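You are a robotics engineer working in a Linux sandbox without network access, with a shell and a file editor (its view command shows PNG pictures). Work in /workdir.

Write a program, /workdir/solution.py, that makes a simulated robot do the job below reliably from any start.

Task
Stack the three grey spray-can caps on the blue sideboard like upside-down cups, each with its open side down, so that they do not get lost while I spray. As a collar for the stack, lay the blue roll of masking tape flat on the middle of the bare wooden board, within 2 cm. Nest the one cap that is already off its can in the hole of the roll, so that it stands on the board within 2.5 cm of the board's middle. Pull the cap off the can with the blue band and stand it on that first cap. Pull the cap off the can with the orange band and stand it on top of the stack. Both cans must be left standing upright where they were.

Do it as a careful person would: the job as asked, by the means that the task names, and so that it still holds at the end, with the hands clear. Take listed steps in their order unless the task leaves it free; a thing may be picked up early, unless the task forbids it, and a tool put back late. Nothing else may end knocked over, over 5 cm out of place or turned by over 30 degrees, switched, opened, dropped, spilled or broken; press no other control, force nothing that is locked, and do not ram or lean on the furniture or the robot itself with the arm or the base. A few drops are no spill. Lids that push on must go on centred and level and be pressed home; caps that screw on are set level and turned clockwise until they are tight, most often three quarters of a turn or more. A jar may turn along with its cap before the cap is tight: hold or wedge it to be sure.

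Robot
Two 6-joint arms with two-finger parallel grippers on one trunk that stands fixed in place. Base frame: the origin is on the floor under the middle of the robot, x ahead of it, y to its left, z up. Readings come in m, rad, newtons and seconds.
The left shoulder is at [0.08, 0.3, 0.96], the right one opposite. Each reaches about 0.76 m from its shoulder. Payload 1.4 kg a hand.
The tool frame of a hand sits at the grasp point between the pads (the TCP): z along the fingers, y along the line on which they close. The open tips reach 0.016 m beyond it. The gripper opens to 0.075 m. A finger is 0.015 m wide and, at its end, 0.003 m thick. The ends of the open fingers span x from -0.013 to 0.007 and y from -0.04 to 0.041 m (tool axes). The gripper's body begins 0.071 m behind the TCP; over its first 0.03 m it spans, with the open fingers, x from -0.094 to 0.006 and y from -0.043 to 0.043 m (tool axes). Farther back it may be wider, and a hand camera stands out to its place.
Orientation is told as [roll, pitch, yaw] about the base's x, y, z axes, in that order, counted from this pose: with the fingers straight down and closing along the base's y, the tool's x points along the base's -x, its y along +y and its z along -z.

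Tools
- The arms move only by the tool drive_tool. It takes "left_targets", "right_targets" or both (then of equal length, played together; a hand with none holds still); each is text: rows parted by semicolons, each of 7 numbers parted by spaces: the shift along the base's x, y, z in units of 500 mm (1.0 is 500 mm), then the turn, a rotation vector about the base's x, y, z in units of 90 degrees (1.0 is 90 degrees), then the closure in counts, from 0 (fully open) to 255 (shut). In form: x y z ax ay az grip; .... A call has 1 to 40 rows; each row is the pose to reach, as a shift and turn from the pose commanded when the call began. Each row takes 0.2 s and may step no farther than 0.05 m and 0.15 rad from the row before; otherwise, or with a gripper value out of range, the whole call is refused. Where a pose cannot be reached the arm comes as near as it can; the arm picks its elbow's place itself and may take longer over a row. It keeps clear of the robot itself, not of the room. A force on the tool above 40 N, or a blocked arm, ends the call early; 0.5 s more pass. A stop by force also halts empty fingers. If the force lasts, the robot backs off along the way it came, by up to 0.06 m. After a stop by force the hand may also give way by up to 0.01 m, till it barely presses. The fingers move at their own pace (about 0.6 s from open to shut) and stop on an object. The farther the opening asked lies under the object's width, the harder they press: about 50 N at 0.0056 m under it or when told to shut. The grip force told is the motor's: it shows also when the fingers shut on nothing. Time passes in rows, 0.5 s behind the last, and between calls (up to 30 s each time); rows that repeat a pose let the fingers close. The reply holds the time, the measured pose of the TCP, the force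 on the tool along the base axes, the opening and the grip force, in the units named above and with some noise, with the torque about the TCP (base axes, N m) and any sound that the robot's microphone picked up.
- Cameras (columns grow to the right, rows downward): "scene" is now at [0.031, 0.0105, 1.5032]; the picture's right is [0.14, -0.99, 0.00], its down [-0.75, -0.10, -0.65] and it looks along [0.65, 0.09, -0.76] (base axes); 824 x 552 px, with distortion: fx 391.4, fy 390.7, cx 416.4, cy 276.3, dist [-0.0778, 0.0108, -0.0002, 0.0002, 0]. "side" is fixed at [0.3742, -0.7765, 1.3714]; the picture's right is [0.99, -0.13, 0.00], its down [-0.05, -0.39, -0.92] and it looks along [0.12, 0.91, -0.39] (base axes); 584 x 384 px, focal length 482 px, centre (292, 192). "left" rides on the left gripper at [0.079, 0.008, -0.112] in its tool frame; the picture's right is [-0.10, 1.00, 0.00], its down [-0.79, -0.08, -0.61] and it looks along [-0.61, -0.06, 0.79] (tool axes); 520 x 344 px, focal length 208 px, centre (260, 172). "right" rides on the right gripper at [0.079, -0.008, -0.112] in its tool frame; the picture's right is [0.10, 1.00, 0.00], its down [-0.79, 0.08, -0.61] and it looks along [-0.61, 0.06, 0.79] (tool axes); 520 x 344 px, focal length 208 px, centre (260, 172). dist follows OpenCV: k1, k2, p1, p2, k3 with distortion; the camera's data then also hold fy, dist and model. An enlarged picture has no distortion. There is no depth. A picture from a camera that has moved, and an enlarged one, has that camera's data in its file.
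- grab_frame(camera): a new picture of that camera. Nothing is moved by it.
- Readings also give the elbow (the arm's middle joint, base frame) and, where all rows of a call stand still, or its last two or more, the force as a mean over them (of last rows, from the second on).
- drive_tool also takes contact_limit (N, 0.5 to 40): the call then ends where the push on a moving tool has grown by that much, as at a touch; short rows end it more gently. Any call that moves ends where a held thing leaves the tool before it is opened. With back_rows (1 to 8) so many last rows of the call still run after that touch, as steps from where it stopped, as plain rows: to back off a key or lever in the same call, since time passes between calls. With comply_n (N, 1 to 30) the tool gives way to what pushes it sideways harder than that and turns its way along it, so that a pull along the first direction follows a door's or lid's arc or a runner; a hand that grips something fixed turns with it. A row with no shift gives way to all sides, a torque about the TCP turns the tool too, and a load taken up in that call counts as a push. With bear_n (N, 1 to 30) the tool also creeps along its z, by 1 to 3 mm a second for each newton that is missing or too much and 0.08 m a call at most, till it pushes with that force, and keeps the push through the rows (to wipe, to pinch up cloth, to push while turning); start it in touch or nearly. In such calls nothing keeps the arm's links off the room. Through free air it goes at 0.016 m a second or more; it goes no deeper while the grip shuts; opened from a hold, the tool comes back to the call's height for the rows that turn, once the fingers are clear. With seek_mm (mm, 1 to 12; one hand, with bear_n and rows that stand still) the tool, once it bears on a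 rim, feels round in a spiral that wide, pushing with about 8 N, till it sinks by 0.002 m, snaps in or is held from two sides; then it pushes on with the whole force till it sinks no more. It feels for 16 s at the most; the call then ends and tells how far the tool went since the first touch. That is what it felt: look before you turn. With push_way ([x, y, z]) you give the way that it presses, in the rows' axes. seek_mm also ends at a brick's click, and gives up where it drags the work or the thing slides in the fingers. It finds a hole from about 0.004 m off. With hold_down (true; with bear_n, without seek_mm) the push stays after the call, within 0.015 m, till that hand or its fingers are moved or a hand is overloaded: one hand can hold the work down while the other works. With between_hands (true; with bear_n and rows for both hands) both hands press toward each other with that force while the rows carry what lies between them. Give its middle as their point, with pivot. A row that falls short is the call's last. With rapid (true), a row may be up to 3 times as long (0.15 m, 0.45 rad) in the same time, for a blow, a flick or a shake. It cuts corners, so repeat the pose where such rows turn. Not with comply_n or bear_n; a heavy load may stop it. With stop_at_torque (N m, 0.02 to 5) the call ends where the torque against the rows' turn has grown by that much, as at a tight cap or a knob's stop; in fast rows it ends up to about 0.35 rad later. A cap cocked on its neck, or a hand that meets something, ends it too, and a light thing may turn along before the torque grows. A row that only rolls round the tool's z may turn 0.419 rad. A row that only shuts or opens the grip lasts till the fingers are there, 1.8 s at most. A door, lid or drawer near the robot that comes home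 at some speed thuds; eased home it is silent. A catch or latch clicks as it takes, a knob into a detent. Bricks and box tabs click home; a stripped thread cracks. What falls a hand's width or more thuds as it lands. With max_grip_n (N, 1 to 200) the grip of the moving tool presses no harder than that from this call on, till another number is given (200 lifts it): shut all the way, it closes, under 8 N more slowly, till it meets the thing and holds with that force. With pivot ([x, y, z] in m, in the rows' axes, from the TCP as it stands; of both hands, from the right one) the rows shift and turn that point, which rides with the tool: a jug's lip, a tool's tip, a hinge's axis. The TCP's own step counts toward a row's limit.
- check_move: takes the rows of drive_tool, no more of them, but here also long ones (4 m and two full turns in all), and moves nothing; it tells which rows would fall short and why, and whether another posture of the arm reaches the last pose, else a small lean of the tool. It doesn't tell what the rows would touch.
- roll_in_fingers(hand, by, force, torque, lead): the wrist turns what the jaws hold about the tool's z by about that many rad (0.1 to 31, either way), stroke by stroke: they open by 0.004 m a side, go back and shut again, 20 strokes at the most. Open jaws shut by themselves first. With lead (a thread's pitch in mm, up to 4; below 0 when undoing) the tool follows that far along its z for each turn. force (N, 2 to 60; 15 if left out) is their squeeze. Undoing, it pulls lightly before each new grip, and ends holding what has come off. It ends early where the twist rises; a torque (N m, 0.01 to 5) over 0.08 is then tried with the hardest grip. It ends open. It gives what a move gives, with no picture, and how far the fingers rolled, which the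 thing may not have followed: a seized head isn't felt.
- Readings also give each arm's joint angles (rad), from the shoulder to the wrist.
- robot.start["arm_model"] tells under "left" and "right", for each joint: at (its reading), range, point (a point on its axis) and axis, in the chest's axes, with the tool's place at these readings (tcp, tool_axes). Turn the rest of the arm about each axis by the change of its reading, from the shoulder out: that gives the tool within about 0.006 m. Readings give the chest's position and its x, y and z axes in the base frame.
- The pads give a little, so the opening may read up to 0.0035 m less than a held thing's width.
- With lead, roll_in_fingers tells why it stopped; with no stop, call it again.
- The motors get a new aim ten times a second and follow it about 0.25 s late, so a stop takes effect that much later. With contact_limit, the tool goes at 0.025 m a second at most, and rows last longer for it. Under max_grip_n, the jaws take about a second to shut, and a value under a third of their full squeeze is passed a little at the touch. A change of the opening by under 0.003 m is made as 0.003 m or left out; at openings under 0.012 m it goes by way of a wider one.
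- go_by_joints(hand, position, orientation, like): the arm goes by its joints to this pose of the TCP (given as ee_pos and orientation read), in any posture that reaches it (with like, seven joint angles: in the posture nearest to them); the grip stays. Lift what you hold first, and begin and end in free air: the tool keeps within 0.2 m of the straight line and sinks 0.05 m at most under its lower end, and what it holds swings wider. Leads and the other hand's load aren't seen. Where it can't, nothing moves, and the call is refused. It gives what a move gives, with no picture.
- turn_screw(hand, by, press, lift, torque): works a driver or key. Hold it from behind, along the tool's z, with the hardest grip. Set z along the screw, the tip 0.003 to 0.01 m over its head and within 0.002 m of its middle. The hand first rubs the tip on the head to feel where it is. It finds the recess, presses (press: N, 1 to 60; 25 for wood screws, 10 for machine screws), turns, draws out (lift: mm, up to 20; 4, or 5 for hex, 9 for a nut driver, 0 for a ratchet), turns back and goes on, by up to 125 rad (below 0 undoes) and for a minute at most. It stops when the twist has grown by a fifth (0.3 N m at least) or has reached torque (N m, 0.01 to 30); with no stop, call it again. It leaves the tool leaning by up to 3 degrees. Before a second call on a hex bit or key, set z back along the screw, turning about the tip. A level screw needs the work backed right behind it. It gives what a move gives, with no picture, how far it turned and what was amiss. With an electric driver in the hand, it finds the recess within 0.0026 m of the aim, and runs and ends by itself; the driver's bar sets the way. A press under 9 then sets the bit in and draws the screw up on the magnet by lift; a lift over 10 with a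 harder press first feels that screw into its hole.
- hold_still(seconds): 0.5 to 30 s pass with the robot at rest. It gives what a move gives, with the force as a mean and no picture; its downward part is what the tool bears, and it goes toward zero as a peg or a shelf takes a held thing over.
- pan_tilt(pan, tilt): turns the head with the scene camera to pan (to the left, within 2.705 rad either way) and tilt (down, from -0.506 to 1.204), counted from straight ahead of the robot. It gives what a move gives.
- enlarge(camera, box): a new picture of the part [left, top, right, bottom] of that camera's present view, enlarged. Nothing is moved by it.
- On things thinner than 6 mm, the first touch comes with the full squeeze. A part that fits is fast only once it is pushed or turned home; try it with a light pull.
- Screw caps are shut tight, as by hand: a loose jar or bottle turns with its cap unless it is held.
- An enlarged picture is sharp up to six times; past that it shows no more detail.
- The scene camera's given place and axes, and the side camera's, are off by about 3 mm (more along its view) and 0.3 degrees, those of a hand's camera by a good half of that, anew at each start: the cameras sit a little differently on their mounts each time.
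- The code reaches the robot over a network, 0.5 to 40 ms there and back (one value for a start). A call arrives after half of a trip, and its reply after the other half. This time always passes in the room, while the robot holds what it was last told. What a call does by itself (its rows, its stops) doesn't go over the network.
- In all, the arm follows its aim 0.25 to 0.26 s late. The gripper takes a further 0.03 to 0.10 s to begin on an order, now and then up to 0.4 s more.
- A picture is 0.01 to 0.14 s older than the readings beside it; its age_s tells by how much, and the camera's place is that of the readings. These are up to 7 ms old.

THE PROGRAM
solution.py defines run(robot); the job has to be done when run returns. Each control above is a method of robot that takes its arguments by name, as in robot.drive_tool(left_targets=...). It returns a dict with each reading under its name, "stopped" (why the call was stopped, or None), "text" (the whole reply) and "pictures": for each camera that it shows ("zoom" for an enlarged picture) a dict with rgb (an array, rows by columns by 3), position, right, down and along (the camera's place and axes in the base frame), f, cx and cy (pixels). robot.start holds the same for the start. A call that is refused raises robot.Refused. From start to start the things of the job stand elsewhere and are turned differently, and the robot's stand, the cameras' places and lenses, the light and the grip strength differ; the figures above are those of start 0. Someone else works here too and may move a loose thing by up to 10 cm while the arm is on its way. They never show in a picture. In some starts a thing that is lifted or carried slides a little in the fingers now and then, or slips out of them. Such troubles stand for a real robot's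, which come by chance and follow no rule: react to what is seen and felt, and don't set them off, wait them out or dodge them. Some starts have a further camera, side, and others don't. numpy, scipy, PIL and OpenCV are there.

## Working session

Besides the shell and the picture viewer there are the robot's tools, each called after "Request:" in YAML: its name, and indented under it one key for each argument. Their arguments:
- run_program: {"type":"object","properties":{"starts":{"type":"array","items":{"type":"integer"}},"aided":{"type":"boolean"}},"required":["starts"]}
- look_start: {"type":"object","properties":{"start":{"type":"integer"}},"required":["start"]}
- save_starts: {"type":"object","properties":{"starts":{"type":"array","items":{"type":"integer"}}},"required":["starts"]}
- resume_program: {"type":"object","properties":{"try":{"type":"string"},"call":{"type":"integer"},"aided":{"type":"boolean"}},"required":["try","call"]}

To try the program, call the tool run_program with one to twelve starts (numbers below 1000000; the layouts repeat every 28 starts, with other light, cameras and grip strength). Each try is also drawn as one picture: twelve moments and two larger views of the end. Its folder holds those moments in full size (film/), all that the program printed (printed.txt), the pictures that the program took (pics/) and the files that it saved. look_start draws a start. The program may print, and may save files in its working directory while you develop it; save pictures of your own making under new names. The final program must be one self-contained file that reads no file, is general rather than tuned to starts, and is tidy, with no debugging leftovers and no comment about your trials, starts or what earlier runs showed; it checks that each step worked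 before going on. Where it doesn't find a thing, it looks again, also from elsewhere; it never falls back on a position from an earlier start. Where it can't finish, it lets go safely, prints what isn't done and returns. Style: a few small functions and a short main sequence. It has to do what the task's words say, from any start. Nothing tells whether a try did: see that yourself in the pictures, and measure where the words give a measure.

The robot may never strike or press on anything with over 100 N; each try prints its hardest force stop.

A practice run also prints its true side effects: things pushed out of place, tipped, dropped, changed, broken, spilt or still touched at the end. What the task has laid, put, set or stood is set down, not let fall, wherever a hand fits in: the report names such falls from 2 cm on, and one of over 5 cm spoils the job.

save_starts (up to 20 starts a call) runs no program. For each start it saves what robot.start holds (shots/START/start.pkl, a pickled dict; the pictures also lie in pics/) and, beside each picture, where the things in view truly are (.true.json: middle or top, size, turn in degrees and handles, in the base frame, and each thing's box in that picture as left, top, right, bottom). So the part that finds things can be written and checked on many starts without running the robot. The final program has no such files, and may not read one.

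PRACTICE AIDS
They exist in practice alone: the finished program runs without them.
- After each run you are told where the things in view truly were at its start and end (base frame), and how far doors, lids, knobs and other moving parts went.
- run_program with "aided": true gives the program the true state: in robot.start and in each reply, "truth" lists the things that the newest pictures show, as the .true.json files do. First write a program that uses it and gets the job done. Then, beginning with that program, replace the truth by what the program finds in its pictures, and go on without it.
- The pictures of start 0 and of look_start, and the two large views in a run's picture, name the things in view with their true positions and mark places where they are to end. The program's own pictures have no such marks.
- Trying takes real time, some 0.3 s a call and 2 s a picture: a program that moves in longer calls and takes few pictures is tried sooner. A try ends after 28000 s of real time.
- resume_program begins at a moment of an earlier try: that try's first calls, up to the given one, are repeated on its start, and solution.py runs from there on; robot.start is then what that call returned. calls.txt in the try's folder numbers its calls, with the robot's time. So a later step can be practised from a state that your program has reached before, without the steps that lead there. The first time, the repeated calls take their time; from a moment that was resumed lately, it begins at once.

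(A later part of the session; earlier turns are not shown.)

```bash
cd /workdir && cat parts/f_job.py
```

```text
# ---------------------------------------------------------------- handling things

TAPE_GRIPS = [Grip(0.023, (30, 70), 45, [(0.015, 0.055), (0, 0.026)], aside=way * 0.047, force=30, width=0.042,
                   holds=(0.012, 0.03)) for way in (1, -1)]
LOOSE_GRIP = Grip(0.045, (46, 66), 56, [(0.06, 0.04), (0.03, 0.012)], back=0.003, force=15)
PULL_GRIP = Grip(0.036, (44, 76), 54, [(0.07, 0.015), (0.035, 0.003)], back=0.003)
CAN_GRIP = Grip(0.11, (82, 88), 86, [(0.075, 0.02), (0.04, 0.005)], shut=0.058, holds=(0.061, 0.07))
HOVER = Grip(0.13, (40, 60), 50, [], back=0.06)


def park_pose(arm):
    place = np.array([0.3, 0.42 * arm.side, 1.08])
    return Pose(place, tool_axes(heading(arm, place), 1.05))


def unfold(arms):
    """Lifts both hands from between the things and takes them out of the head camera's way."""
    drive({arm: arm.rows_to([Pose([*arm.pose.p[:2], 1.07], tool_axes(0, 0.6)), park_pose(arm)], 0.025) for arm in arms})
    for arm in arms:
        arm.calibrate()


def park(arm):
    if norm(arm.pose.p - park_pose(arm).p) > 0.05:
        travel(arm, park_pose(arm))


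def take_bearings(arms, world):
    """Learns the offsets of the joints from looks at the roll and the board in several postures."""
    tape, board = world.tape, world.board
    for arm in arms:
        arm.forget()
        for shape, thing, lean in [(TAPE, tape, 0), (TAPE, tape, -0.8), (TAPE, tape, 0.6), (BOARD, board, 0)]:
            facing = heading(arm, thing.p) + lean * arm.side
            cost, (tool,) = agree_on(Site(arm, HOVER, thing.p, world.posts(), facing=facing, leeway=20 if lean else 40))
            if cost < 0.8 or not arm.offsets.any():
                travel(arm, tool)
                arm.learn(shape, thing)
        park(arm)
    world.survey()
    if world.lost or max(norm(world.tape.p - tape.p), norm(world.board.p - board.p)) > 0.008:
        raise Trouble("the roll or the board has moved meanwhile")
    world.has_bearings = True


def approach(arm, tool, shape, thing):
    """Goes to a pose short of a thing and sees from there where it truly is."""
    travel(arm, tool)
    if arm.held:
        arm.check_hold()
    arm.sight(shape, thing, 0.025)


def shut_on(arm, shape, thing, grip, tool):
    """Steers the fingers round a thing by the hand's camera and shuts them."""
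    arm.width = grip.width
    approach(arm, backed(tool, *grip.stages[0]), shape, thing)
    arm.way = grip
    for stage in [*grip.stages[1:], (0, 0)]:
        for _ in range(3):
            arm.settle(backed(tool, *stage), 0.0015)
            if (grip is CAN_GRIP and not any(stage)) or arm.sight(shape, thing) < 0.002:
                break
    arm.grip(grip.shut, grip.force)
    if not grip.holds[0] < arm.opening < grip.holds[1]:
        raise Trouble("the fingers did not shut on the thing")


def lift(arm, height):
    goal = arm.pose + height * UP
    for _ in range(8):
        if arm.miss(goal)[0][2] > 0.005:
            arm.shift(*arm.miss(goal))


def take(arm, shape, thing, grip, tool):
    """Picks up a cap or the roll."""
    shut_on(arm, shape, thing, grip, tool)
    arm.held, arm.held_at = shape, arm.pose.inverse() * thing
    arm.check_hold()
    arm.world.remove(thing)
    lift(arm, 0.035)
    arm.check_hold()


def righting(arm, tool):
    """The turn from a tool pose that makes the held thing upright."""
    return rotvec(swing(tool.R @ arm.held_at.R[:, 2], UP))


def tool_for(arm, foot, tool, most=0.15, lean=0):
    """The pose near the given one in which the held thing stands at a place, righted by a limited turn."""
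    R = turn(-lean * tool.R[:, 1]) @ turn(clipped(righting(arm, tool), most)) @ tool.R
    load = Pose(R=R) * arm.held_at
    return Pose(foot - flat(load.p) - arm.held.bottom(load) * UP, R)


def aim(arm, foot, tool):
    """The pose in which the held thing stands at a place: upright or, where reach is short, leaning back a little."""
    if norm(righting(arm, tool)) > 0.2:
        raise Trouble(f"the thing has turned in the {arm.name} hand")
    slack = arm.balls(tool_for(arm, foot, tool))[2]
    return tool_for(arm, foot, tool, lean=0 if arm.held in CANS else np.clip(4 * (0.025 - slack), 0, 0.09))


def let_go(arm):
    """Opens the fingers and draws them back the way they came."""
    grip, arm.held, arm.way = arm.way, None, None
    arm.grip(grip.width)
    raised = arm.reading + 0.008 * UP
    drive({arm: arm.rows_to([raised, backed(raised, *grip.stages[0])], 0.008)})


def free_spots(world, posts, radius):
    """Places on the open middle of the sideboard, where both hands can work."""
    spots = lattice(ALONG_TOP, [0.04, 0.2], [0.04, 0.04]) + [max(world.front, 0.4) + 0.04, 0, TABLE]
    gaps = gap_to_posts(spots[:, None], radius, posts)
    return spots[gaps >= min(0.03, gaps.max())]


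def put_aside(arm):
    """Stands the held cap or roll on a free spot from which either hand can take it."""
    world, grip, posts = arm.world, arm.way, arm.world.posts()
    leaning = 8 * abs(grip.tilts - level_numbers(tool_for(arm, UP, arm.pose, np.pi))[4])
    site = min((Site(arm, grip, spot, posts) for spot in free_spots(world, posts, arm.held.radius)),
               key=lambda site: (site.costs + leaning).min() + abs(site.foot[1])
               + sum(Site(one, LOOSE_GRIP, site.foot, posts).costs.min() for one in (arm, arm.other)))
    tool = site.pose((site.costs + leaning).argmin())
    travel(arm, tool_for(arm, site.foot + 0.035 * UP, tool, 0.06), 0.02)
    with suppress(Trouble):
        arm.check_hold()
    arm.touch_down(tool_for(arm, site.foot, tool, 0.06))
    if arm.held is CAP:
        world.loose.append(Pose(site.foot))
    else:
        world.tape = Pose(site.foot)
    let_go(arm)


# ---------------------------------------------------------------- the cans

def can_site(arm, foot, posts, **how):
    return Site(arm, CAN_GRIP, foot, posts, CAN.post(foot), **how)


def burden(arm, *places):
    """The cost of bearing a can as far out as these places; it counts for more after a setback."""
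    reach = max(norm(flat(place - shoulder_axis(arm.side))) for place in places)
    return 7 * (1 + arm.world.attempt) * reach + 60 * max(reach - 0.57, 0)


def take_can(arm, name, tool):
    can = arm.world.cans[name]
    shut_on(arm, CAN_TOP if arm.world.capped[name] else BARE_TOP, can, CAN_GRIP, tool)
    arm.held, arm.held_at = arm.world.can_shape(name), arm.pose.inverse() * can
    arm.world.homes.setdefault(name, can)


def stand_can(arm):
    """Stands the held can where it is."""
    arm.touch_down(tool_for(arm, arm.world.ground((arm.pose * arm.held_at).p), arm.pose, 0))


def carry_can(arm, name, foot, tool):
    """Carries the held can low over the top, stands it at a place and keeps it in the fingers."""
    def check_height(most):
        if (arm.pose * arm.held_at).p[2] > TABLE + most:
            raise Trouble("the can has slid in the fingers")

    del arm.world.cans[name]
    try:
        lift(arm, 0.022)
        check_height(0.045)
        arm.follow(route(arm, aim(arm, foot + 0.026 * UP, tool)), 0.015)
        arm.touch_down(aim(arm, foot, tool))
        check_height(0.018)
    finally:
        arm.world.cans[name] = Pose(flat((arm.pose * arm.held_at).p) + TABLE * UP)


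def move_can(arms, world, name, place):
    can = world.cans[name]
    posts = world.posts(without=[can])
    plans = {arm: agree_on(can_site(arm, can.p, posts), can_site(arm, place.p, posts)) for arm in arms}
    arm = min(arms, key=lambda arm: plans[arm][0] + burden(arm, can.p, place.p))
    pick, put = plans[arm][1]
    take_can(arm, name, pick)
    carry_can(arm, name, place.p, put)
    let_go(arm)


def make_room(arm, tools):
    """Stands a can aside for a while if the arm would brush it in one of these poses; tells whether it did."""
    world, arms = arm.world, (arm, arm.other)
    centres, radii = (np.concatenate(part) for part in zip(*(arm.balls(tool)[:2] for tool in tools)))
    for name, can in world.cans.items():
        if gap_to_posts(centres, radii, world.can_shape(name).post(can.p)) < 0.006:
            posts = world.posts(without=[can])
            spots = lattice(ALONG_TOP, [0.09, 0.15], [0.03, 0.03]) + can.p
            spots = spots[world.is_bare(spots, 0.05) & (abs(spots[:, 1]) > 0.2)]
            if len(spots):
                nearer = min(arms, key=lambda one: burden(one, can.p))
                spot = min(spots, key=lambda spot: crowding(gap_to_posts(centres, radii, CAN.post(spot)) - 0.04)
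                           + 3 * norm(spot - can.p) + can_site(nearer, spot, posts).costs.min())
                world.lay_bys[name] = Pose(spot)
                move_can(arms, world, name, Pose(spot))
                return True
    return False


# ---------------------------------------------------------------- the roll and the stack

def lay_tape(arms, world):
    tape, goal = world.tape, world.board.p + BOARD_H * UP
    posts = world.posts(without=[tape])
    _, (pick, put), arm, grip = cheapest(
        (*agree_on(Site(arm, grip, tape.p, posts), Site(arm, grip, goal, posts[posts[:, 3] > goal[2]])), arm, grip)
        for arm in arms for grip in TAPE_GRIPS)
    if make_room(arm, [pick, put]):
        return
    goal[0] -= np.clip(0.05 - arm.balls(put)[2], 0, 0.01)
    take(arm, TAPE, tape, grip, pick)
    approach(arm, backed(aim(arm, goal, put), 0.03, 0.04), BOARD, world.board)
    arm.settle(aim(arm, goal + 0.016 * UP, put), 0.003)
    arm.check_hold()
    arm.sight(BOARD, world.board)
    arm.touch_down(aim(arm, goal, put))
    world.tape = Pose(goal)
    let_go(arm)


def stack_site(arm, grip):
    world = arm.world
    foot = world.stack[-1].p + CAP_H * UP if world.stack else world.tape.p
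    return Site(arm, grip, foot, world.posts(without=world.stack + world.loose + [world.tape]))


def hover(arm, base, under, put, gap, tolerance):
    """Centres the held cap over its base; from so near, the stack shows too little of itself to tell its lean."""
    foot = under.p + (base.height + gap) * UP
    for _ in range(5):
        arm.settle(aim(arm, foot, put), 0.6 * tolerance)
        arm.check_hold()
        arm.sight(base, under, doubt=FREE if base is TAPE else STEADY)
        if norm(arm.miss(aim(arm, foot, put))[0]) < tolerance:
            return


def is_seated(arm, foot):
    """Whether the held cap is down at a place and upright enough to stay there."""
    cap = arm.pose * arm.held_at
    return norm(flat(cap.p - foot)) < 0.004 and CAP.bottom(cap) - foot[2] < 0.006 and cap.R[2, 2] > np.cos(0.12)


def stack_cap(arm, put):
    """Stands the held cap in the roll or on the top cap, and lets go only when it is seated."""
    world = arm.world
    under = world.stack[-1] if world.stack else world.tape
    base = Shape(CAP.hull, collar=world.tape.p - under.p) if world.stack else TAPE
    rim = under.p + base.height * UP
    foot = rim if world.stack else under.p
    approach(arm, backed(aim(arm, rim, put), 0.075, 0.03), base, under)
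    hover(arm, base, under, put, 0.022, 0.006)
    for _ in range(3):
        hover(arm, base, under, put, 0.012 if world.stack else 0.007, 0.002)
        arm.touch_down(aim(arm, foot, put), seen=True)
        if is_seated(arm, foot):
            world.stack.append(Pose(foot))
            return let_go(arm)
        lift(arm, rim[2] - foot[2] + 0.015)
    raise Trouble("the cap does not sit centred and upright")


def stack_loose_cap(arms, world):
    cap = world.loose[0]
    posts = world.posts(without=[cap])
    _, (pick, put), arm = cheapest((*agree_on(Site(arm, LOOSE_GRIP, cap.p, posts), stack_site(arm, LOOSE_GRIP)), arm)
                                   for arm in arms)
    if make_room(arm, [pick, put]):
        return
    take(arm, CAP, cap, LOOSE_GRIP, pick)
    stack_cap(arm, put)


def clear_away(arms, world):
    """Takes the top cap, or else the roll, from where it cannot stay to a free spot."""
    shape, thing, grips = (CAP, world.stack[-1], [LOOSE_GRIP]) if world.stack else (TAPE, world.tape, TAPE_GRIPS)
    posts = world.posts(without=world.stack + [world.tape])
    _, (pick,), arm, grip = cheapest((*agree_on(Site(arm, grip, thing.p, posts, R=thing.R)), arm, grip)
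                                     for arm in arms for grip in grips)
    take(arm, shape, thing, grip, pick)
    put_aside(arm)


# ---------------------------------------------------------------- pulling the caps off

def plan_pull(holder, can, berth):
    """Cost, holder, work spot, the holder's poses at can, spot and berth, and the puller's at cap and stack."""
    puller, posts = holder.other, holder.world.posts(without=[can])
    here, back = (can_site(holder, place.p, posts) for place in (can, berth))
    stack = stack_site(puller, PULL_GRIP)
    detour = 1 + min(stack_site(arm, LOOSE_GRIP).costs.min() for arm in (holder, puller))
    direct = stack.costs.min() < detour
    extra = (0 if direct else detour) + burden(holder, can.p, berth.p)
    least = (here.costs + back.costs).min() + (stack.costs.min() if direct else 0)
    spots, best = free_spots(holder.world, posts, CAP_R), (np.inf,)
    remote = extra + 4 * abs(spots[:, 1]) + norm(spots - can.p)
    for i, yaw in product(remote.argsort(), -holder.side * np.radians([80, 65, 95])):
        there = can_site(holder, spots[i], posts, facing=yaw, leeway=0, stages=[(0, 0.03)])
        cost, holding = agree_on(here, there, back)
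        if remote[i] + max(cost, least) + 0.3 < best[0]:
            cap = Site(puller, PULL_GRIP, spots[i] + CAN_RIM * UP, posts, other=holder.balls(holding[1])[:2],
                       facing=yaw + holder.side * np.pi, leeway=35, stages=[*PULL_GRIP.stages, (0, 0.07)])
            more, (pull, put) = agree_on(cap, stack if direct else cap)
            plan = remote[i] + cost + more, holder, spots[i], *holding, pull, put if direct else None
            best = cheapest([best, plan])
    return best


def pull_apart(holder, puller):
    """Draws the cap up ever harder, at last in tugs, while the other hand keeps the can down; both stay level."""
    starts = {arm: arm.pose for arm in (holder, puller)}
    rests = {arm: arm.command for arm in (holder, puller)}

    def parted():
        return holder.miss(starts[holder])[0][2] - puller.miss(starts[puller])[0][2] > 0.022

    def strained(arm, by):
        miss, twist = arm.miss(starts[arm])
        by = 0.5 * flat(miss) + (by + min(miss[2], 0) * (arm is holder)) * UP
        return [Pose(arm.command.p + by, turn(0.7 * twist) @ arm.command.R)]

    with suppress(Trouble, holder.robot.Refused):
        for _ in range(20):
            if not parted() and norm(puller.command.p - puller.reading.p) < 0.05:
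                drive({holder: strained(holder, -0.0045), puller: strained(puller, 0.007)})
        for more in (0.4, 0.8, 1.2, 1.6, 2.0, 2.4):
            if not parted():
                shares = 1 + more * np.array([0.25, 0.5, 0.75, 1, 1, 0.75, 0.5, 0.25, 0])
                drive({arm: list(arm.reading.toward(arm.command, shares)) for arm in starts})
    done = parted()
    if done:
        rests[puller] = puller.read_as(starts[puller] + max(0.06, puller.pose.p[2] - starts[puller].p[2]) * UP)
    drive({arm: arm.rows_to([rest], 0.015) for arm, rest in rests.items()})
    if not done:
        raise Trouble("the cap does not come off")


def uncap(arms, world, name):
    can = world.cans[name]
    berth = world.lay_bys.get(name, world.homes.get(name, can))
    _, holder, spot, pick, hold, back, pull, put = cheapest(plan_pull(arm, can, berth) for arm in arms)
    puller = holder.other
    take_can(holder, name, pick)
    carry_can(holder, name, spot, hold)
    can = world.cans[name]
    shut_on(puller, CAN_TOP, can, PULL_GRIP, pull + (can.p - spot))
    puller.held_at = puller.pose.inverse() * (can + CAN_RIM * UP)
    pull_apart(holder, puller)
    world.capped[name], holder.held, puller.held = False, BARE_CAN, CAP
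    puller.check_hold()
    aside = max(can.p, berth.p, key=lambda place: place[1] * puller.side) + [0, 0.13 * puller.side, 0.26]
    travel(puller, Pose(aside, tool_axes(heading(puller, aside), level_numbers(pull)[4])))
    carry_can(holder, name, berth.p, back)
    let_go(holder)
    park(holder)
    if put is None:
        put_aside(puller)
    else:
        stack_cap(puller, put)


# ---------------------------------------------------------------- the job

def next_step(arms, world):
    """The first part of the job that is not done, and what does it."""
    for name, home in world.homes.items():
        berth = home if len(world.stack) == 3 else world.lay_bys.get(name, home)
        due = not world.capped[name] or (world.lost and world.attempt > 1)
        if due and norm(world.cans[name].p - berth.p) > 0.02:
            return f"the can with the {name} band is not back in its place", lambda: move_can(arms, world, name, berth)
    if world.lost:
        raise world.lost
    if not world.has_bearings:
        return "the hands have not found their bearings", lambda: take_bearings(arms, world)
    if norm(flat(world.tape.p - world.board.p)) > (0.018 if world.stack else 0.014) or is_propped(world.tape):
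        step = clear_away if world.stack or is_propped(world.tape) else lay_tape
        return "the roll is not flat on the board's middle", lambda: step(arms, world)
    if world.loose:
        return "a loose cap is not stacked", lambda: stack_loose_cap(arms, world)
    for name in ("blue", "orange"):
        if world.capped[name]:
            return f"the can with the {name} band still has its cap", lambda: uncap(arms, world, name)
    return None, None


def free_hands(arms):
    """Puts down whatever the hands still hold and takes them clear."""
    for arm in arms:
        if arm.way and (not arm.held or arm.opening < arm.way.holds[0]):
            let_go(arm)
    for arm in arms:
        if arm.held in CANS:
            stand_can(arm)
            let_go(arm)
    for arm in sorted(arms, key=lambda arm: arm.held is not None):
        if arm.held:
            arm.shift(0.03 * UP)
            put_aside(arm)
        park(arm)


def run(robot):
    world = World(robot)
    arms = left, right = Arm(robot, world, "left"), Arm(robot, world, "right")
    left.other, right.other = right, left
    wanting = "the things were not found"
    for _ in range(40):
        try:
            free_hands(arms) if world.board else unfold(arms)
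            world.survey()
            wanting, step = next_step(arms, world)
            if step is None:
                return print("The caps are stacked in the roll and both cans are in their places.")
            step()
            world.attempt = 0
        except (Trouble, robot.Refused) as trouble:
            print(f"Setback: {trouble}.")
            world.attempt += 1
            if world.attempt > 8:
                break
    with suppress(Trouble, robot.Refused):
        free_hands(arms)
    print(f"The job is not done: {world.lost or wanting}.")
```

```bash
cd /workdir && cat parts/d_arm.py
```

```text
# ---------------------------------------------------------------- the arms

UPPER_ARM, FOREARM = 0.264, 0.2522
LINK_RADII = [0.045, 0.045, 0.05, 0.038, 0.034, 0.035, 0.036, 0.038, 0.04, 0.042]
FINGER = [(-0.006, 0.012, -0.059, 0.016), (-0.032, 0.012, -0.059, 0.016), (-0.058, 0.012, -0.059, 0.016),
          (-0.082, 0.012, -0.06, 0.016), (-0.003, 0.008, -0.032, 0.012), (-0.028, 0.008, -0.034, 0.012),
          (-0.001, 0.003, -0.01, 0.009), (-0.017, 0.003, -0.01, 0.009), (-0.002, 0, 0.008, 0.009)]
FLIP = np.diag([-1.0, 1, -1])
JOINT_DOUBT = np.array([0.015, 0.035, 0.035, 0.04, 0.04, 0.04])


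def shoulder_axis(side):
    return np.array([0.06, 0.3 * side, 0.96])


def hand_balls(side, opening):
    """Balls (x, y, z, radius) in tool axes that cover, first, the camera, then the wrist and, last, the fingers."""
    balls = [(0.086, 0.009 * side, -0.122, 0.016), (-0.1, 0, -0.165, 0.04)]
    balls += [(x, 0.1 * x * side, -0.127, 0.008) for x in (0.008, 0.032, 0.056)]
    balls += [(-0.044, 0, z, 0.032) for z in (-0.115, -0.145, -0.175, -0.205)]
    balls += [(x, y, -0.085, 0.02) for x in (-0.012, -0.044, -0.076) for y in (-0.03, 0, 0.03)]
    return np.array(balls + [(x, way * (opening / 2 + y), z, r) for way in (-1, 1) for x, y, z, r in FINGER])


class Posture:
    """An arm at tool poses: its joints' angles, a point on each axis, these axes, and the reach that is left (m)."""

    def __init__(self, side, tool):
        x, y, z = (tool.R[..., i] for i in range(3))
        cross = tool.p - 0.0445 * x - 0.1655 * z
        out = unit(flat(cross - shoulder_axis(side)))
        across = np.cross(UP, out)
        link = unit(z - dot(z, across) * across)
        swivel = np.cross(across, link)
        shoulder, wrist = shoulder_axis(side) + 0.02 * out, cross - 0.0746 * link
        span = norm(wrist - shoulder)[..., None]

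        def lean(v):
            return np.arctan2(dot(v, out), v[..., 2:])

        def corner(a, b, opposite):
            return np.arccos(np.clip((a ** 2 + b ** 2 - opposite ** 2) / (2 * a * b), -1, 1))

        rise = lean(wrist - shoulder) - corner(span, UPPER_ARM, FOREARM)
        bend = np.pi + 0.24 - corner(UPPER_ARM, FOREARM, span)
        pitch = lean(link) % (2 * np.pi) - rise - bend
        aside, roll = -np.arcsin(dot(z, across)), -np.arctan2(dot(swivel, y), dot(swivel, x))
        elbow = shoulder + UPPER_ARM * (np.sin(rise) * out + np.cos(rise) * UP)
        spare = [1.536 + rise, 3.054 - bend, 1.536 - abs(pitch), 1.53 - abs(aside), 2.06 - abs(roll)]
        self.angles = np.concatenate([np.arctan2(out[..., 1:2], out[..., :1]), rise, bend, pitch, aside, roll], -1)
        self.points = np.stack([shoulder - 0.02 * out, shoulder, elbow, wrist, cross, cross], -2)
        self.axes = np.stack([UP + 0 * z, across, across, across, swivel, z], -2)
        self.slack = np.minimum(UPPER_ARM + FOREARM - span, 0.1 * np.minimum.reduce(spare))[..., 0]


def gap_to_posts(centres, radii, posts):
    centres, posts = centres.astype(np.float32)[..., None], posts.astype(np.float32).T
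    aside = np.hypot(centres[..., 0, :] - posts[0], centres[..., 1, :] - posts[1]) - posts[2]
    above = centres[..., 2, :] - posts[3]
    gap = np.hypot(np.maximum(aside, 0), np.maximum(above, 0)) + np.minimum(np.maximum(aside, above), 0)
    return (gap.min(-1) - radii).min(-1)


def gap_to_balls(centres, radii, others, other_radii):
    squares = dot(centres, centres) + dot(others, others).T - 2 * centres @ others.T
    return ((np.sqrt(np.maximum(squares, 0)) - other_radii).min(-1) - radii).min(-1)


class Arm:
    """One arm. Its true pose is its reading, corrected by its joints' offsets and by its camera's last sight."""

    def __init__(self, robot, world, name):
        self.robot, self.world, self.name, self.side = robot, world, name, 1 if name == "left" else -1
        self.other = None
        self.note(robot.start)
        self.forget()
        self.command, self.width, self.mount = self.reading, OPEN, np.zeros(3)
        self.held = self.held_at = self.way = None

    def forget(self):
        self.offsets, self.certainty, self.correction = np.zeros(6), np.diag(JOINT_DOUBT ** -2), Pose()

    def note(self, reply):
        R = Rotation.from_euler("xyz", reply[self.name + "_orientation"]).as_matrix() @ FLIP
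        self.reading, self.opening = Pose(reply[self.name + "_ee_pos"], R), reply[self.name + "_opening"]
        self.joints, self.steered = reply[self.name + "_joint angles"], np.zeros((2, 6))

    def bent(self, tool, offsets):
        """The tool pose after small turns of the joints."""
        arm = Posture(self.side, tool)
        turns = offsets[:, None] * arm.axes
        return Pose(tool.p + np.cross(turns, tool.p[..., None, :] - arm.points).sum(-2), turn(turns.sum(-2)) @ tool.R)

    @property
    def pose(self):
        return self.bent(self.reading, self.offsets) * self.correction

    def read_as(self, tool):
        """The reading at which the tool truly has this pose."""
        return self.bent(tool * self.correction.inverse(), -self.offsets)

    def balls(self, tool):
        """Balls that cover the arm at the given tool poses, and the reach that is left there."""
        arm = Posture(self.side, self.read_as(tool))
        shoulder, elbow, wrist = (arm.points[..., i:i + 1, :] for i in (1, 2, 3))
        hand = hand_balls(self.side, self.width if self.held is None else self.opening)
        centres = [shoulder + np.c_[[0.53, 0.76, 1]] * (elbow - shoulder),
                   wrist + np.c_[0:0.95:7j] * (elbow - wrist), tool.apply(hand[:, :3])]
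        off_trunk = (centres[2][..., 0, ::2] - [0.17, 0.98]).max(-1)
        return np.concatenate(centres, -2), np.r_[LINK_RADII, hand[:, 3]], np.minimum(arm.slack, off_trunk)

    def unstretched(self, command):
        """The command, drawn back where it would straighten the elbow."""
        shoulder, wrist = Posture(self.side, command).points[[1, 3]]
        return command + unit(shoulder - wrist) * max(norm(wrist - shoulder) + 0.006 - UPPER_ARM - FOREARM, 0)

    def rows_to(self, commands, step):
        rows = [self.command]
        for command in map(self.unstretched, commands):
            way = max(norm(command.p - rows[-1].p), norm(rotvec(command.R @ rows[-1].R.T)) / 4)
            count = max(int(np.ceil(way / step)), 1)
            rows += list(rows[-1].toward(command, np.arange(1, count + 1) / count))
        return rows[1:]

    def row_text(self, row):
        numbers = np.r_[(row.p - self.command.p) / 0.5, rotvec(row.R @ self.command.R.T) / (np.pi / 2)]
        return " ".join(f"{v:.5f}" for v in numbers) + f" {round(255 * (1 - self.width / OPEN))}"

    def follow(self, poses, step=0.03):
        """Moves the tool through the given true poses; the lead that bears a can grows with the reach."""
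        lead = self.reading.inverse() * self.command if self.held in CANS else Pose()
        reach = [norm(flat(pose.p - shoulder_axis(self.side))) for pose in [self.pose, *poses]]
        leads = Pose().toward(lead, np.divide(reach[1:], reach[0]))
        drive({self: self.rows_to([self.read_as(pose) * lead for pose, lead in zip(poses, leads)], step)})
        if norm(self.miss(poses[-1])[0]) > 0.04:
            self.give_up()

    def give_up(self):
        """Takes the command back to where the arm has got to."""
        here, angles = self.reading, Rotation.from_matrix(self.reading.R @ FLIP).as_euler("xyz")
        try:
            self.note(self.robot.go_by_joints(hand=self.name, position=here.p.tolist(), orientation=angles.tolist(),
                                              like=list(self.joints)))
            self.command = here
        except self.robot.Refused:
            drive({self: self.rows_to([here], 0.02)})
        raise Trouble(f"the {self.name} arm did not get there")

    def shift(self, by, twist=np.zeros(3)):
        drive({self: self.rows_to([Pose(self.command.p + by, turn(twist) @ self.command.R)], 0.012)})

    def steer(self, by, twist):
        """Leads the command on by the least turns of the joints; a joint that has stuck is led further."""
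        arm, (angles, asked) = Posture(self.side, self.reading), self.steered
        effect = np.c_[np.cross(arm.axes, self.reading.p - arm.points) / 0.001, arm.axes / 0.015]
        turns = np.linalg.solve(effect @ effect.T + np.eye(6) / 0.02 ** 2, effect @ np.r_[by / 0.001, twist / 0.015])
        stuck = ((arm.angles - angles) * asked < 0.3 * asked ** 2) & (asked * turns > 0)
        drive({self: self.rows_to([self.bent(self.command, turns + stuck * np.clip(2 * turns, -0.004, 0.004))], 0.02)})
        self.steered = arm.angles, turns

    def miss(self, pose):
        """The shift and the turn that are still wanting to a pose."""
        return pose.p - self.pose.p, rotvec(pose.R @ self.pose.R.T)

    def settle(self, pose, tolerance):
        """Goes to a pose and leads the command on until the soft joints have followed."""
        for count in range(12):
            miss, twist = self.miss(pose)
            if norm(miss) < tolerance and norm(twist) < 0.025:
                return
            if norm(self.command.p - self.reading.p) > 0.04:
                break
            (self.shift if count == 0 and norm(miss) > 0.014 else self.steer)(miss, twist)
        if norm(self.miss(pose)[0]) > 0.008:
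            self.give_up()

    def touch_down(self, pose, seen=False):
        """Sinks to a pose; unless the ground there was seen, it goes on until the load stands by itself."""
        stalled, start, rest = 0, self.pose.p[2], None
        for _ in range(60):
            before, (miss, twist) = self.pose.p[2], self.miss(pose)
            if seen and -miss[2] < 0.002:
                return
            self.steer(flat(miss) - (0.002 if seen and -miss[2] < 0.007 else 0.003) * UP, twist)
            stalled = stalled + 1 if before - self.pose.p[2] < 0.0007 else 0
            push = self.reading.p[2] - self.command.p[2]
            if not (stalled and rest):
                rest = self.command if push > 0 else None
            near = -miss[2] < (0.004 if start - before > 0.003 else 0.001)
            if rest and ((stalled >= 2 and (near or push > 0.02)) or push > 0.035):
                return drive({self: self.rows_to([rest], 0.012)})
        raise Trouble(f"the {self.name} hand found nothing to stand its load on")

    def grip(self, width, force=200):
        self.width = width
        drive({self: [self.command]}, max_grip_n=force)

    def calibrate(self):
        """Finds how the camera sits on its mount from where it shows the open fingers."""
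        view = View(self.robot.grab_frame(camera=self.name), self.reading.inverse())
        seen, match = fit(view, FINGERS, Pose(), [0.003] * 3 + [1e-6] * 3,
                          lattice(np.eye(3), [0.005] * 3, [0.001] * 3))
        if match > 0.7:
            self.mount = -seen.p

    def view(self):
        view = View(self.robot.grab_frame(camera=self.name), self.pose * Pose(self.mount) * self.reading.inverse())
        tool, half = self.pose, self.opening / 2
        view.screen(tool.apply(np.array(list(product((-0.094, 0.01), (-0.05, 0.05), (-0.06, -0.1))))))
        for way in (-1, 1):
            finger = [(0.01, 0, 0.017), (-0.01, 0, 0.017), (0.01, 0.005, 0.017), (0.011, 0, -0.07),
                      (-0.06, 0, -0.06), (0.011, 0.028, -0.07), (0.011, 0.028, -0.05), (-0.06, 0.028, -0.06)]
            view.screen(tool.apply((np.array(finger) + [0, half, 0]) * [1, way, 1]),
                        lambda points, way=way: way * (points - tool.p) @ tool.R[:, 1] > half + 0.002)
        return view

    def spot(self, view, shape, guess, span, doubt=FREE):
        ray = unit(guess.p + shape.middle - view.camera.p)
        across = unit(np.cross(ray, view.camera.R[:, 1]))
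        grain = 0.009 * norm(guess.p + shape.middle - view.camera.p)
        shifts = lattice([across, np.cross(ray, across), ray], [span, span, 0.8 * span], [grain, grain, 4 * grain])
        return fit(view, shape, guess, doubt, shifts)

    def look_at(self, shape, pose, span, doubt=FREE):
        """Where a standing thing seems to be from this hand; a can shows too little of itself to tell its lean."""
        view = self.view()
        self.world.screen(view, shape, pose)
        if self.held:
            view.screen((self.pose * self.held_at).apply(self.held.hull))
        tall = shape.height > 2 * CAP_H
        seen, match = self.spot(view, shape, pose, span, UNTURNED if tall else doubt)
        if match < 0.55:
            match = fit(view, shape, seen, FREE)[1]
        if match < 0.55 or norm(seen.p - pose.p) > 1.5 * span or (tall and abs(seen.p - pose.p)[2] > 0.013):
            raise Trouble(f"the {self.name} hand does not see the thing where it was")
        return seen

    def learn(self, shape, pose):
        """Improves the joints' offsets by a look at a thing that stands at a known place."""
        seen = self.look_at(shape, pose, 0.045)
        arm = Posture(self.side, self.reading)
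        noise = np.array([0.004, 0.004, 0.004, 0.017, 0.017])
        effect = np.c_[np.cross(arm.axes, seen.p - arm.points), np.cross(arm.axes, UP)[:, :2]] / noise
        self.certainty += effect @ effect.T
        error = np.r_[pose.p - seen.p, (pose.R - seen.R)[:2, 2]]
        self.offsets += np.linalg.solve(self.certainty, effect @ (error / noise))

    def sight(self, shape, pose, span=0.012, doubt=FREE):
        """Corrects the arm's pose by a thing that stands at a known place; returns how far the tool was off."""
        seen, before = self.look_at(shape, pose, span, doubt), self.pose
        true = Pose(pose.p, swing(seen.R[:, 2], pose.R[:, 2])) * Pose(-seen.p) * before
        self.correction = self.correction * before.inverse() * true
        return norm(true.p - before.p)

    def check_hold(self):
        """Measures how the held cap or roll lies in the fingers."""
        shape = self.held
        if shape is CAP:
            across, squeeze = self.held_at.R[1], min(self.opening + 0.0004 - 2 * CAP_R, 0) / (2 * CAP_R)
            shape = Shape(CAP.hull + squeeze * dot(CAP.hull, across) * across)
        view, fits = self.view(), []
        for pivot in (0, 0.25, -0.25, 0.5, -0.5):
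            fits.append(self.spot(view, shape, self.pose * Pose(R=turn(np.array([0, pivot, 0]))) * self.held_at, 0.012))
            if fits[-1][1] > 0.65:
                break
        seen, match = best_fit(fits)
        if match < 0.55:
            raise Trouble(f"the {self.name} hand does not see what it holds")
        self.held_at = self.pose.inverse() * seen


def drive(moves, **options):
    """Plays rows of commanded poses for one arm or both."""
    arm = next(iter(moves))
    count = max(map(len, moves.values()))
    for first in range(0, count, 40):
        rows = {one: (rows + rows[-1:] * count)[first:min(first + 40, count)] for one, rows in moves.items()}
        reply = arm.robot.drive_tool(**{one.name + "_targets": "; ".join(map(one.row_text, rows[one])) for one in rows},
                                     **options)
        leads = {one: one.reading.inverse() * one.command for one in rows}
        short = "out of reach" in reply["text"]
        for one in (arm, arm.other):
            one.note(reply)
            if "commanded pose is now the measured" in reply["text"]:
                one.command = one.reading
            elif one in rows:
                one.command = one.reading * leads[one] if short or reply["stopped"] else rows[one][-1]
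        if reply["stopped"]:
            raise Trouble(reply["stopped"])
        if short:
            return
```

```bash
cd /workdir && cat parts/c_survey.py
```

```text
# ---------------------------------------------------------------- finding the things

# Colours as log(red / green) and log(blue / green) beyond those of the sideboard's top, and their spread.
COLOURS = {"top": (0, 0, 0.07), "grey": (0.18, -0.05, 0.06), "wood": (0.34, -0.36, 0.1),
           "blue": (-0.17, 0.45, 0.2), "orange": (0.75, -0.9, 0.3)}
ALONG_TOP = [[1, 0, 0], [0, 1, 0]]
SLIDING = [0.01, 0.01, 0.001, 1e-6, 1e-6, 1e-6]
TURNING = [0.01, 0.01, 0.001, 1e-6, 1e-6, 0.15]
TILTING = [0.01, 0.01, 0.001, 0.15, 0.15, 1e-6]
FREE = [0.02, 0.02, 0.02, 0.06, 0.06, 0.06]
STEADY = [0.02, 0.02, 0.02, 0.005, 0.005, 1e-6]
UNTURNED = [0.02, 0.02, 0.02, 1e-6, 1e-6, 1e-6]


def colour_maps(view):
    log = np.log(cv2.GaussianBlur(view.rgb.astype(np.float32), (0, 0), 0.7) + 4)
    tone = np.dstack([log[..., 0] - log[..., 1], log[..., 2] - log[..., 1], log[..., 1]])
    middle = lattice(ALONG_TOP, [0.12, 0.3], [0.01, 0.01]) + [0.55, 0, TABLE]
    tone -= np.median(view.read(tone, view.project(middle)), 0)
    maps = {name: np.exp(-0.5 * (norm(tone[..., :2] - np.float32([a, b])) / spread) ** 2)
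            for name, (a, b, spread) in COLOURS.items()}
    maps["grey"] *= tone[..., 2] > -0.55
    maps["vivid"] = np.float32(abs(tone[..., 0] - COLOURS["grey"][0]) > 0.45)
    return maps


def front(radius, heights):
    """Points on the side of a round thing that faces the robot."""
    return np.vstack([ring(radius, z, 12)[4:9] for z in heights])


def rectangle(half, height):
    share = np.linspace(-1, 1, 5)
    return np.array([[*(half * corner), height] for s in share for corner in ((s, 1), (s, -1), (1, s), (-1, s))])


def probes_for(name):
    """Where a thing shows a colour, and where it does not: (points, colour, shown)."""
    if name == "board":
        return [(rectangle(BOARD_HALF - 0.008, BOARD_H), "wood", True),
                (rectangle(BOARD_HALF + 0.025, BOARD_H), "wood", False)]
    if name == "tape":
        return [(ring(0.049, TAPE_H, 16), "blue", True), (ring(0.025, TAPE_H, 8), "blue", False),
                (ring(0.08, TAPE_H, 12), "blue", False)]
    if name == "cap":
        return [(np.vstack([ring(0.024, CAP_H, 8), front(CAP_R, [0.012, 0.03])]), "grey", True),
                (ring(0.065, CAP_H / 2, 12), "grey", False)]
    return [(front(CAP_R, [CAN_RIM - 0.006]), name, True), (front(CAP_R, [CAN_RIM + 0.012]), name, False),
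            (front(0.028, [0.01, 0.05, 0.09]), "top", False), (front(0.05, [0]), "top", True)]


def is_propped(thing):
    return thing.R[2, 2] < np.cos(0.1)


def check_open_side(view, cap):
    """A cap that stands the wrong way up shows its inside, which is unevenly lit and darker than its wall."""
    top = cap.apply(lathe([(radius, CAP_H) for radius in (0.008, 0.016, 0.023)]))
    if view.shows(top).mean() > 0.5:
        dark, middle, bright = view.lightness(top[view.shows(top)], [10, 50, 90])
        if middle < 0.83 * view.lightness(cap.apply(front(CAP_R, [0.03, 0.04]))) and bright - dark > 0.15 * middle:
            raise Trouble("a cap stands with its open side up")


class World:
    """What the head camera has shown of the things on the sideboard."""

    def __init__(self, robot):
        self.robot = robot
        self.board = self.tape = self.front = self.lost = None
        self.cans, self.capped, self.stack, self.loose, self.clutter = {}, {}, [], [], []
        self.homes, self.lay_bys, self.has_bearings, self.attempt = {}, {}, False, 0

    def glance(self):
        """A new picture of the whole top."""
        pan, tilt = [(0, 0.9), (0.25, 0.8), (-0.25, 1.0)][self.attempt % 3]
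        self.robot.pan_tilt(pan=pan, tilt=tilt)
        self.view = View(self.robot.grab_frame(camera="scene"))
        self.maps = colour_maps(self.view)
        self.unexplained = (self.maps["top"] < 0.1).astype(np.uint8)

    def close_up(self, shape, pose):
        pixels = self.view.project(pose.apply(shape.hull))
        width = min(max(1.5 * np.ptp(pixels[:, 0]), 2.2 * np.ptp(pixels[:, 1]), 190), self.view.size[0])
        half = np.array([width / 2, width / 3])
        middle = np.clip((pixels.min(0) + pixels.max(0)) / 2, half, self.view.size - half)
        return View(self.robot.enlarge(camera="scene", box=[int(v) for v in np.r_[middle - half, middle + half]]))

    def ground(self, places):
        """The given places, set on the sideboard or on the board."""
        places = flat(places) + TABLE * UP
        if self.board is not None:
            on_board = (abs((places - self.board.p) @ self.board.R)[..., :2] < BOARD_HALF).all(-1)
            places = places + on_board[..., None] * BOARD_H * UP
        return places

    def candidates(self, name, count=4):
        """The poses at which the picture's colours suit a thing best."""
        step, yaws = (0.01, np.arange(0, np.pi, 0.13)) if name == "board" else (0.005, [0])
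        places = lattice(ALONG_TOP, [0.26, 0.55], [step, step]) + [0.55, 0, TABLE]
        places = places if name == "board" else self.ground(places)
        score = np.ones((len(places), len(yaws)))
        for i, yaw in enumerate(yaws):
            for points, colour, shown in probes_for(name):
                pixels = self.view.project(places[:, None] + points @ turn(yaw * UP).T)
                share = self.view.read(self.maps[colour], pixels).mean(1)
                score[:, i] *= share if shown else 1 - share
        for _ in range(count):
            i, j = np.unravel_index(score.argmax(), score.shape)
            if score[i, j] < 0.12:
                return
            score[norm(places - places[i]) < 0.04] = 0
            yield Pose(places[i], turn(yaws[j] * UP))

    def can_shape(self, name):
        return CAN if self.capped[name] else BARE_CAN

    def bodies(self):
        known = [(TAPE, self.tape)] if self.tape else []
        known += [(self.can_shape(name), can) for name, can in self.cans.items()]
        return known + [(CAP, cap) for cap in self.stack + self.loose]

    def remove(self, thing):
        """Notes that a hand has taken up the roll or a cap."""
        self.stack, self.loose = ([cap for cap in caps if cap is not thing] for caps in (self.stack, self.loose))
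        self.tape = None if thing is self.tape else self.tape

    def screen(self, view, shape, pose):
        """Leaves out of a view what other things hide of a thing."""
        for other, place in self.bodies():
            apart = shape is BOARD or norm(flat(place.p - pose.p)) > 0.025
            if apart or (shape.collar is None and (shape is TAPE) != (other is TAPE)):
                view.screen_by(other, place)

    def measure(self, shape, guess, doubt=SLIDING, view=None):
        """Fits a thing in an enlarged picture; its lowest point stays at the height guessed."""
        view = view or self.close_up(shape, guess)
        view.screens = []
        self.screen(view, shape, guess)
        pose, match = fit(view, shape, guess, doubt, lattice(ALONG_TOP, [0.026, 0.02], [0.001, 0.001]))
        ray = pose.p + shape.middle - view.camera.p
        return pose + ray * (shape.bottom(guess) - shape.bottom(pose)) / ray[2], match

    def erase(self, shape, pose):
        """Takes the colours of a thing that is accounted for out of the search."""
        rest = 1 - self.view.silhouette(pose.apply(shape.hull))
        for colour in ("grey", "blue", "orange"):
            self.maps[colour] *= rest
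        self.unexplained &= rest

    def find_board(self):
        for guess in [self.board] * bool(self.board) + list(self.candidates("board")):
            view, fits = self.close_up(BOARD, guess), []
            for yaw in (0, 0.07, -0.07, 0.14, -0.14):
                fits.append(self.measure(BOARD, guess * Pose(R=turn(yaw * UP)), TURNING, view))
                if fits[-1][1] > 0.8:
                    break
            board, match = best_fit(fits)
            if match > 0.6:
                self.board = board
                return
        raise Trouble("the board was not found")

    def find_tape(self):
        """The roll lies flat or, if it has fallen on an edge, propped on that."""
        for guess in list(self.candidates("tape")) + [self.tape] * bool(self.tape):
            view = self.close_up(TAPE, guess)
            fits = [self.measure(TAPE, guess, view=view)]
            if fits[0][1] < 0.8 and not self.stack:
                for lean in ring(0.22, 0, 6):
                    propped = Pose(flat(guess.p) + (TABLE + TAPE_R * norm(lean)) * UP, turn(lean))
                    tape, match = self.measure(TAPE, propped, TILTING, view)
                    fits.append((tape, match - 0.12 if is_propped(tape) else 0))
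            tape, match = best_fit(fits)
            if match > 0.55:
                self.tape = tape
                return
        raise Trouble("the roll was not found")

    def find_can(self, name):
        self.cans.pop(name, None)
        for guess in self.candidates(name):
            view = self.close_up(CAN, guess)
            can, match = self.measure(CAN_BODY, guess, view=view)
            if match > 0.5:
                cap, match = self.measure(CAP, can + CAN_RIM * UP, view=view)
                self.capped[name] = match > 0.6
                self.cans[name] = cap + -CAN_RIM * UP if self.capped[name] else can
                return self.erase(self.can_shape(name), can)
        raise Trouble(f"the can with the {name} band was not found")

    def find_stack(self):
        """The caps that stand in the roll, from the lowest up; only the top cap shows its whole outline."""
        self.stack, best = [], 0
        view = self.close_up(CAN, self.tape)
        tops = [self.measure(CAP_TOP, self.tape + level * CAP_H * UP, view=view) for level in range(3)]
        for level, (top, match) in enumerate(tops):
            grey = self.view.read(self.maps["grey"], self.view.project(top.apply(ring(0.015, CAP_H, 12)))).mean()
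            centred = norm(flat(top.p - self.tape.p)) < 0.012 + 0.008 * level
            if centred and grey > 0.15 and match > max(0.42 if level else 0.72, best - 0.1):
                self.stack, best = [top + below * CAP_H * UP for below in range(-level, 1)], match
        self.erase(TAPE, self.tape)
        for cap in self.stack:
            self.erase(CAP, cap)
        if self.stack:
            check_open_side(view, self.stack[-1])

    def find_cap(self):
        for guess in self.candidates("cap"):
            view = self.close_up(CAP, guess)
            cap, match = self.measure(CAP, guess, view=view)
            if match > 0.55:
                check_open_side(view, cap)
                self.erase(CAP, cap)
                return cap
        raise Trouble("not all caps were found")

    def find_loose(self):
        """The caps that are neither stacked nor on a can; their greys darken in the order of the stack."""
        self.loose = []
        while len(self.stack) + len(self.loose) + sum(self.capped.values()) < 3:
            self.loose.append(self.find_cap())
        self.loose.sort(key=lambda cap: -self.view.lightness(cap.apply(ring(0.015, CAP_H, 12))))

    def find_clutter(self):
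        """Posts for whatever else is there: coloured things as high as the picture allows, plain patches flat."""
        self.erase(BOARD, self.board)
        self.front = min(thing.p[0] for thing in [self.tape, *self.loose, *self.cans.values()])
        places = lattice(ALONG_TOP, [0.24, 0.54], [0.03, 0.03]) + [0.54, 0, TABLE]
        places = places[(places[:, 0] > self.front - 0.03) & (places[:, 0] < self.board.p[0])]
        column = np.arange(0.005, 0.17, 0.015)[:, None] * UP
        solid = cv2.morphologyEx(self.unexplained, cv2.MORPH_OPEN, np.ones((5, 5), np.uint8))
        pixels = self.view.project(places[:, None] + column)
        filled = np.cumprod(self.view.read(solid, pixels), 1)
        vivid = (filled * self.view.read(self.maps["vivid"], pixels)).max(1) > 0.5
        heights = np.where(vivid, 0.015 * filled.sum(1), 0.02 * filled[:, 0])
        self.clutter = [(*place[:2], 0.02, TABLE + height) for place, height in zip(places, heights) if height > 0]

    def survey(self):
        """Finds all things anew; one that a can may be hiding is noted as lost, and the search goes on."""
        def search(*finders):
            try:
                for find in finders:
                    find()
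            except Trouble as trouble:
                self.lost = self.lost or trouble

        self.glance()
        self.lost = None
        search(self.find_board)
        search(self.find_tape, self.find_stack)
        for name in ("orange", "blue"):
            self.find_can(name)
        search(self.find_loose)
        if not self.lost and not self.clutter:
            self.find_clutter()

    def is_bare(self, places, radius):
        """Whether the head camera has shown nothing but the sideboard's top round these places."""
        return self.view.read(self.maps["top"], self.view.project(places[:, None] + ring(radius, 0, 16))).min(1) > 0.1

    def posts(self, without=()):
        """All things as upright cylinders (x, y, radius, top), but for those that stand at the given poses."""
        posts = [shape.post(pose.p)[0] for shape, pose in self.bodies()
                 if not any(norm(pose.p - other.p) < 1e-6 for other in without)]
        tiles = self.board.apply(lattice(ALONG_TOP, [0.06, 0.03], [0.06, 0.03]))
        return np.array(posts + [(*tile[:2], 0.042, TABLE + BOARD_H) for tile in tiles] + self.clutter)
```

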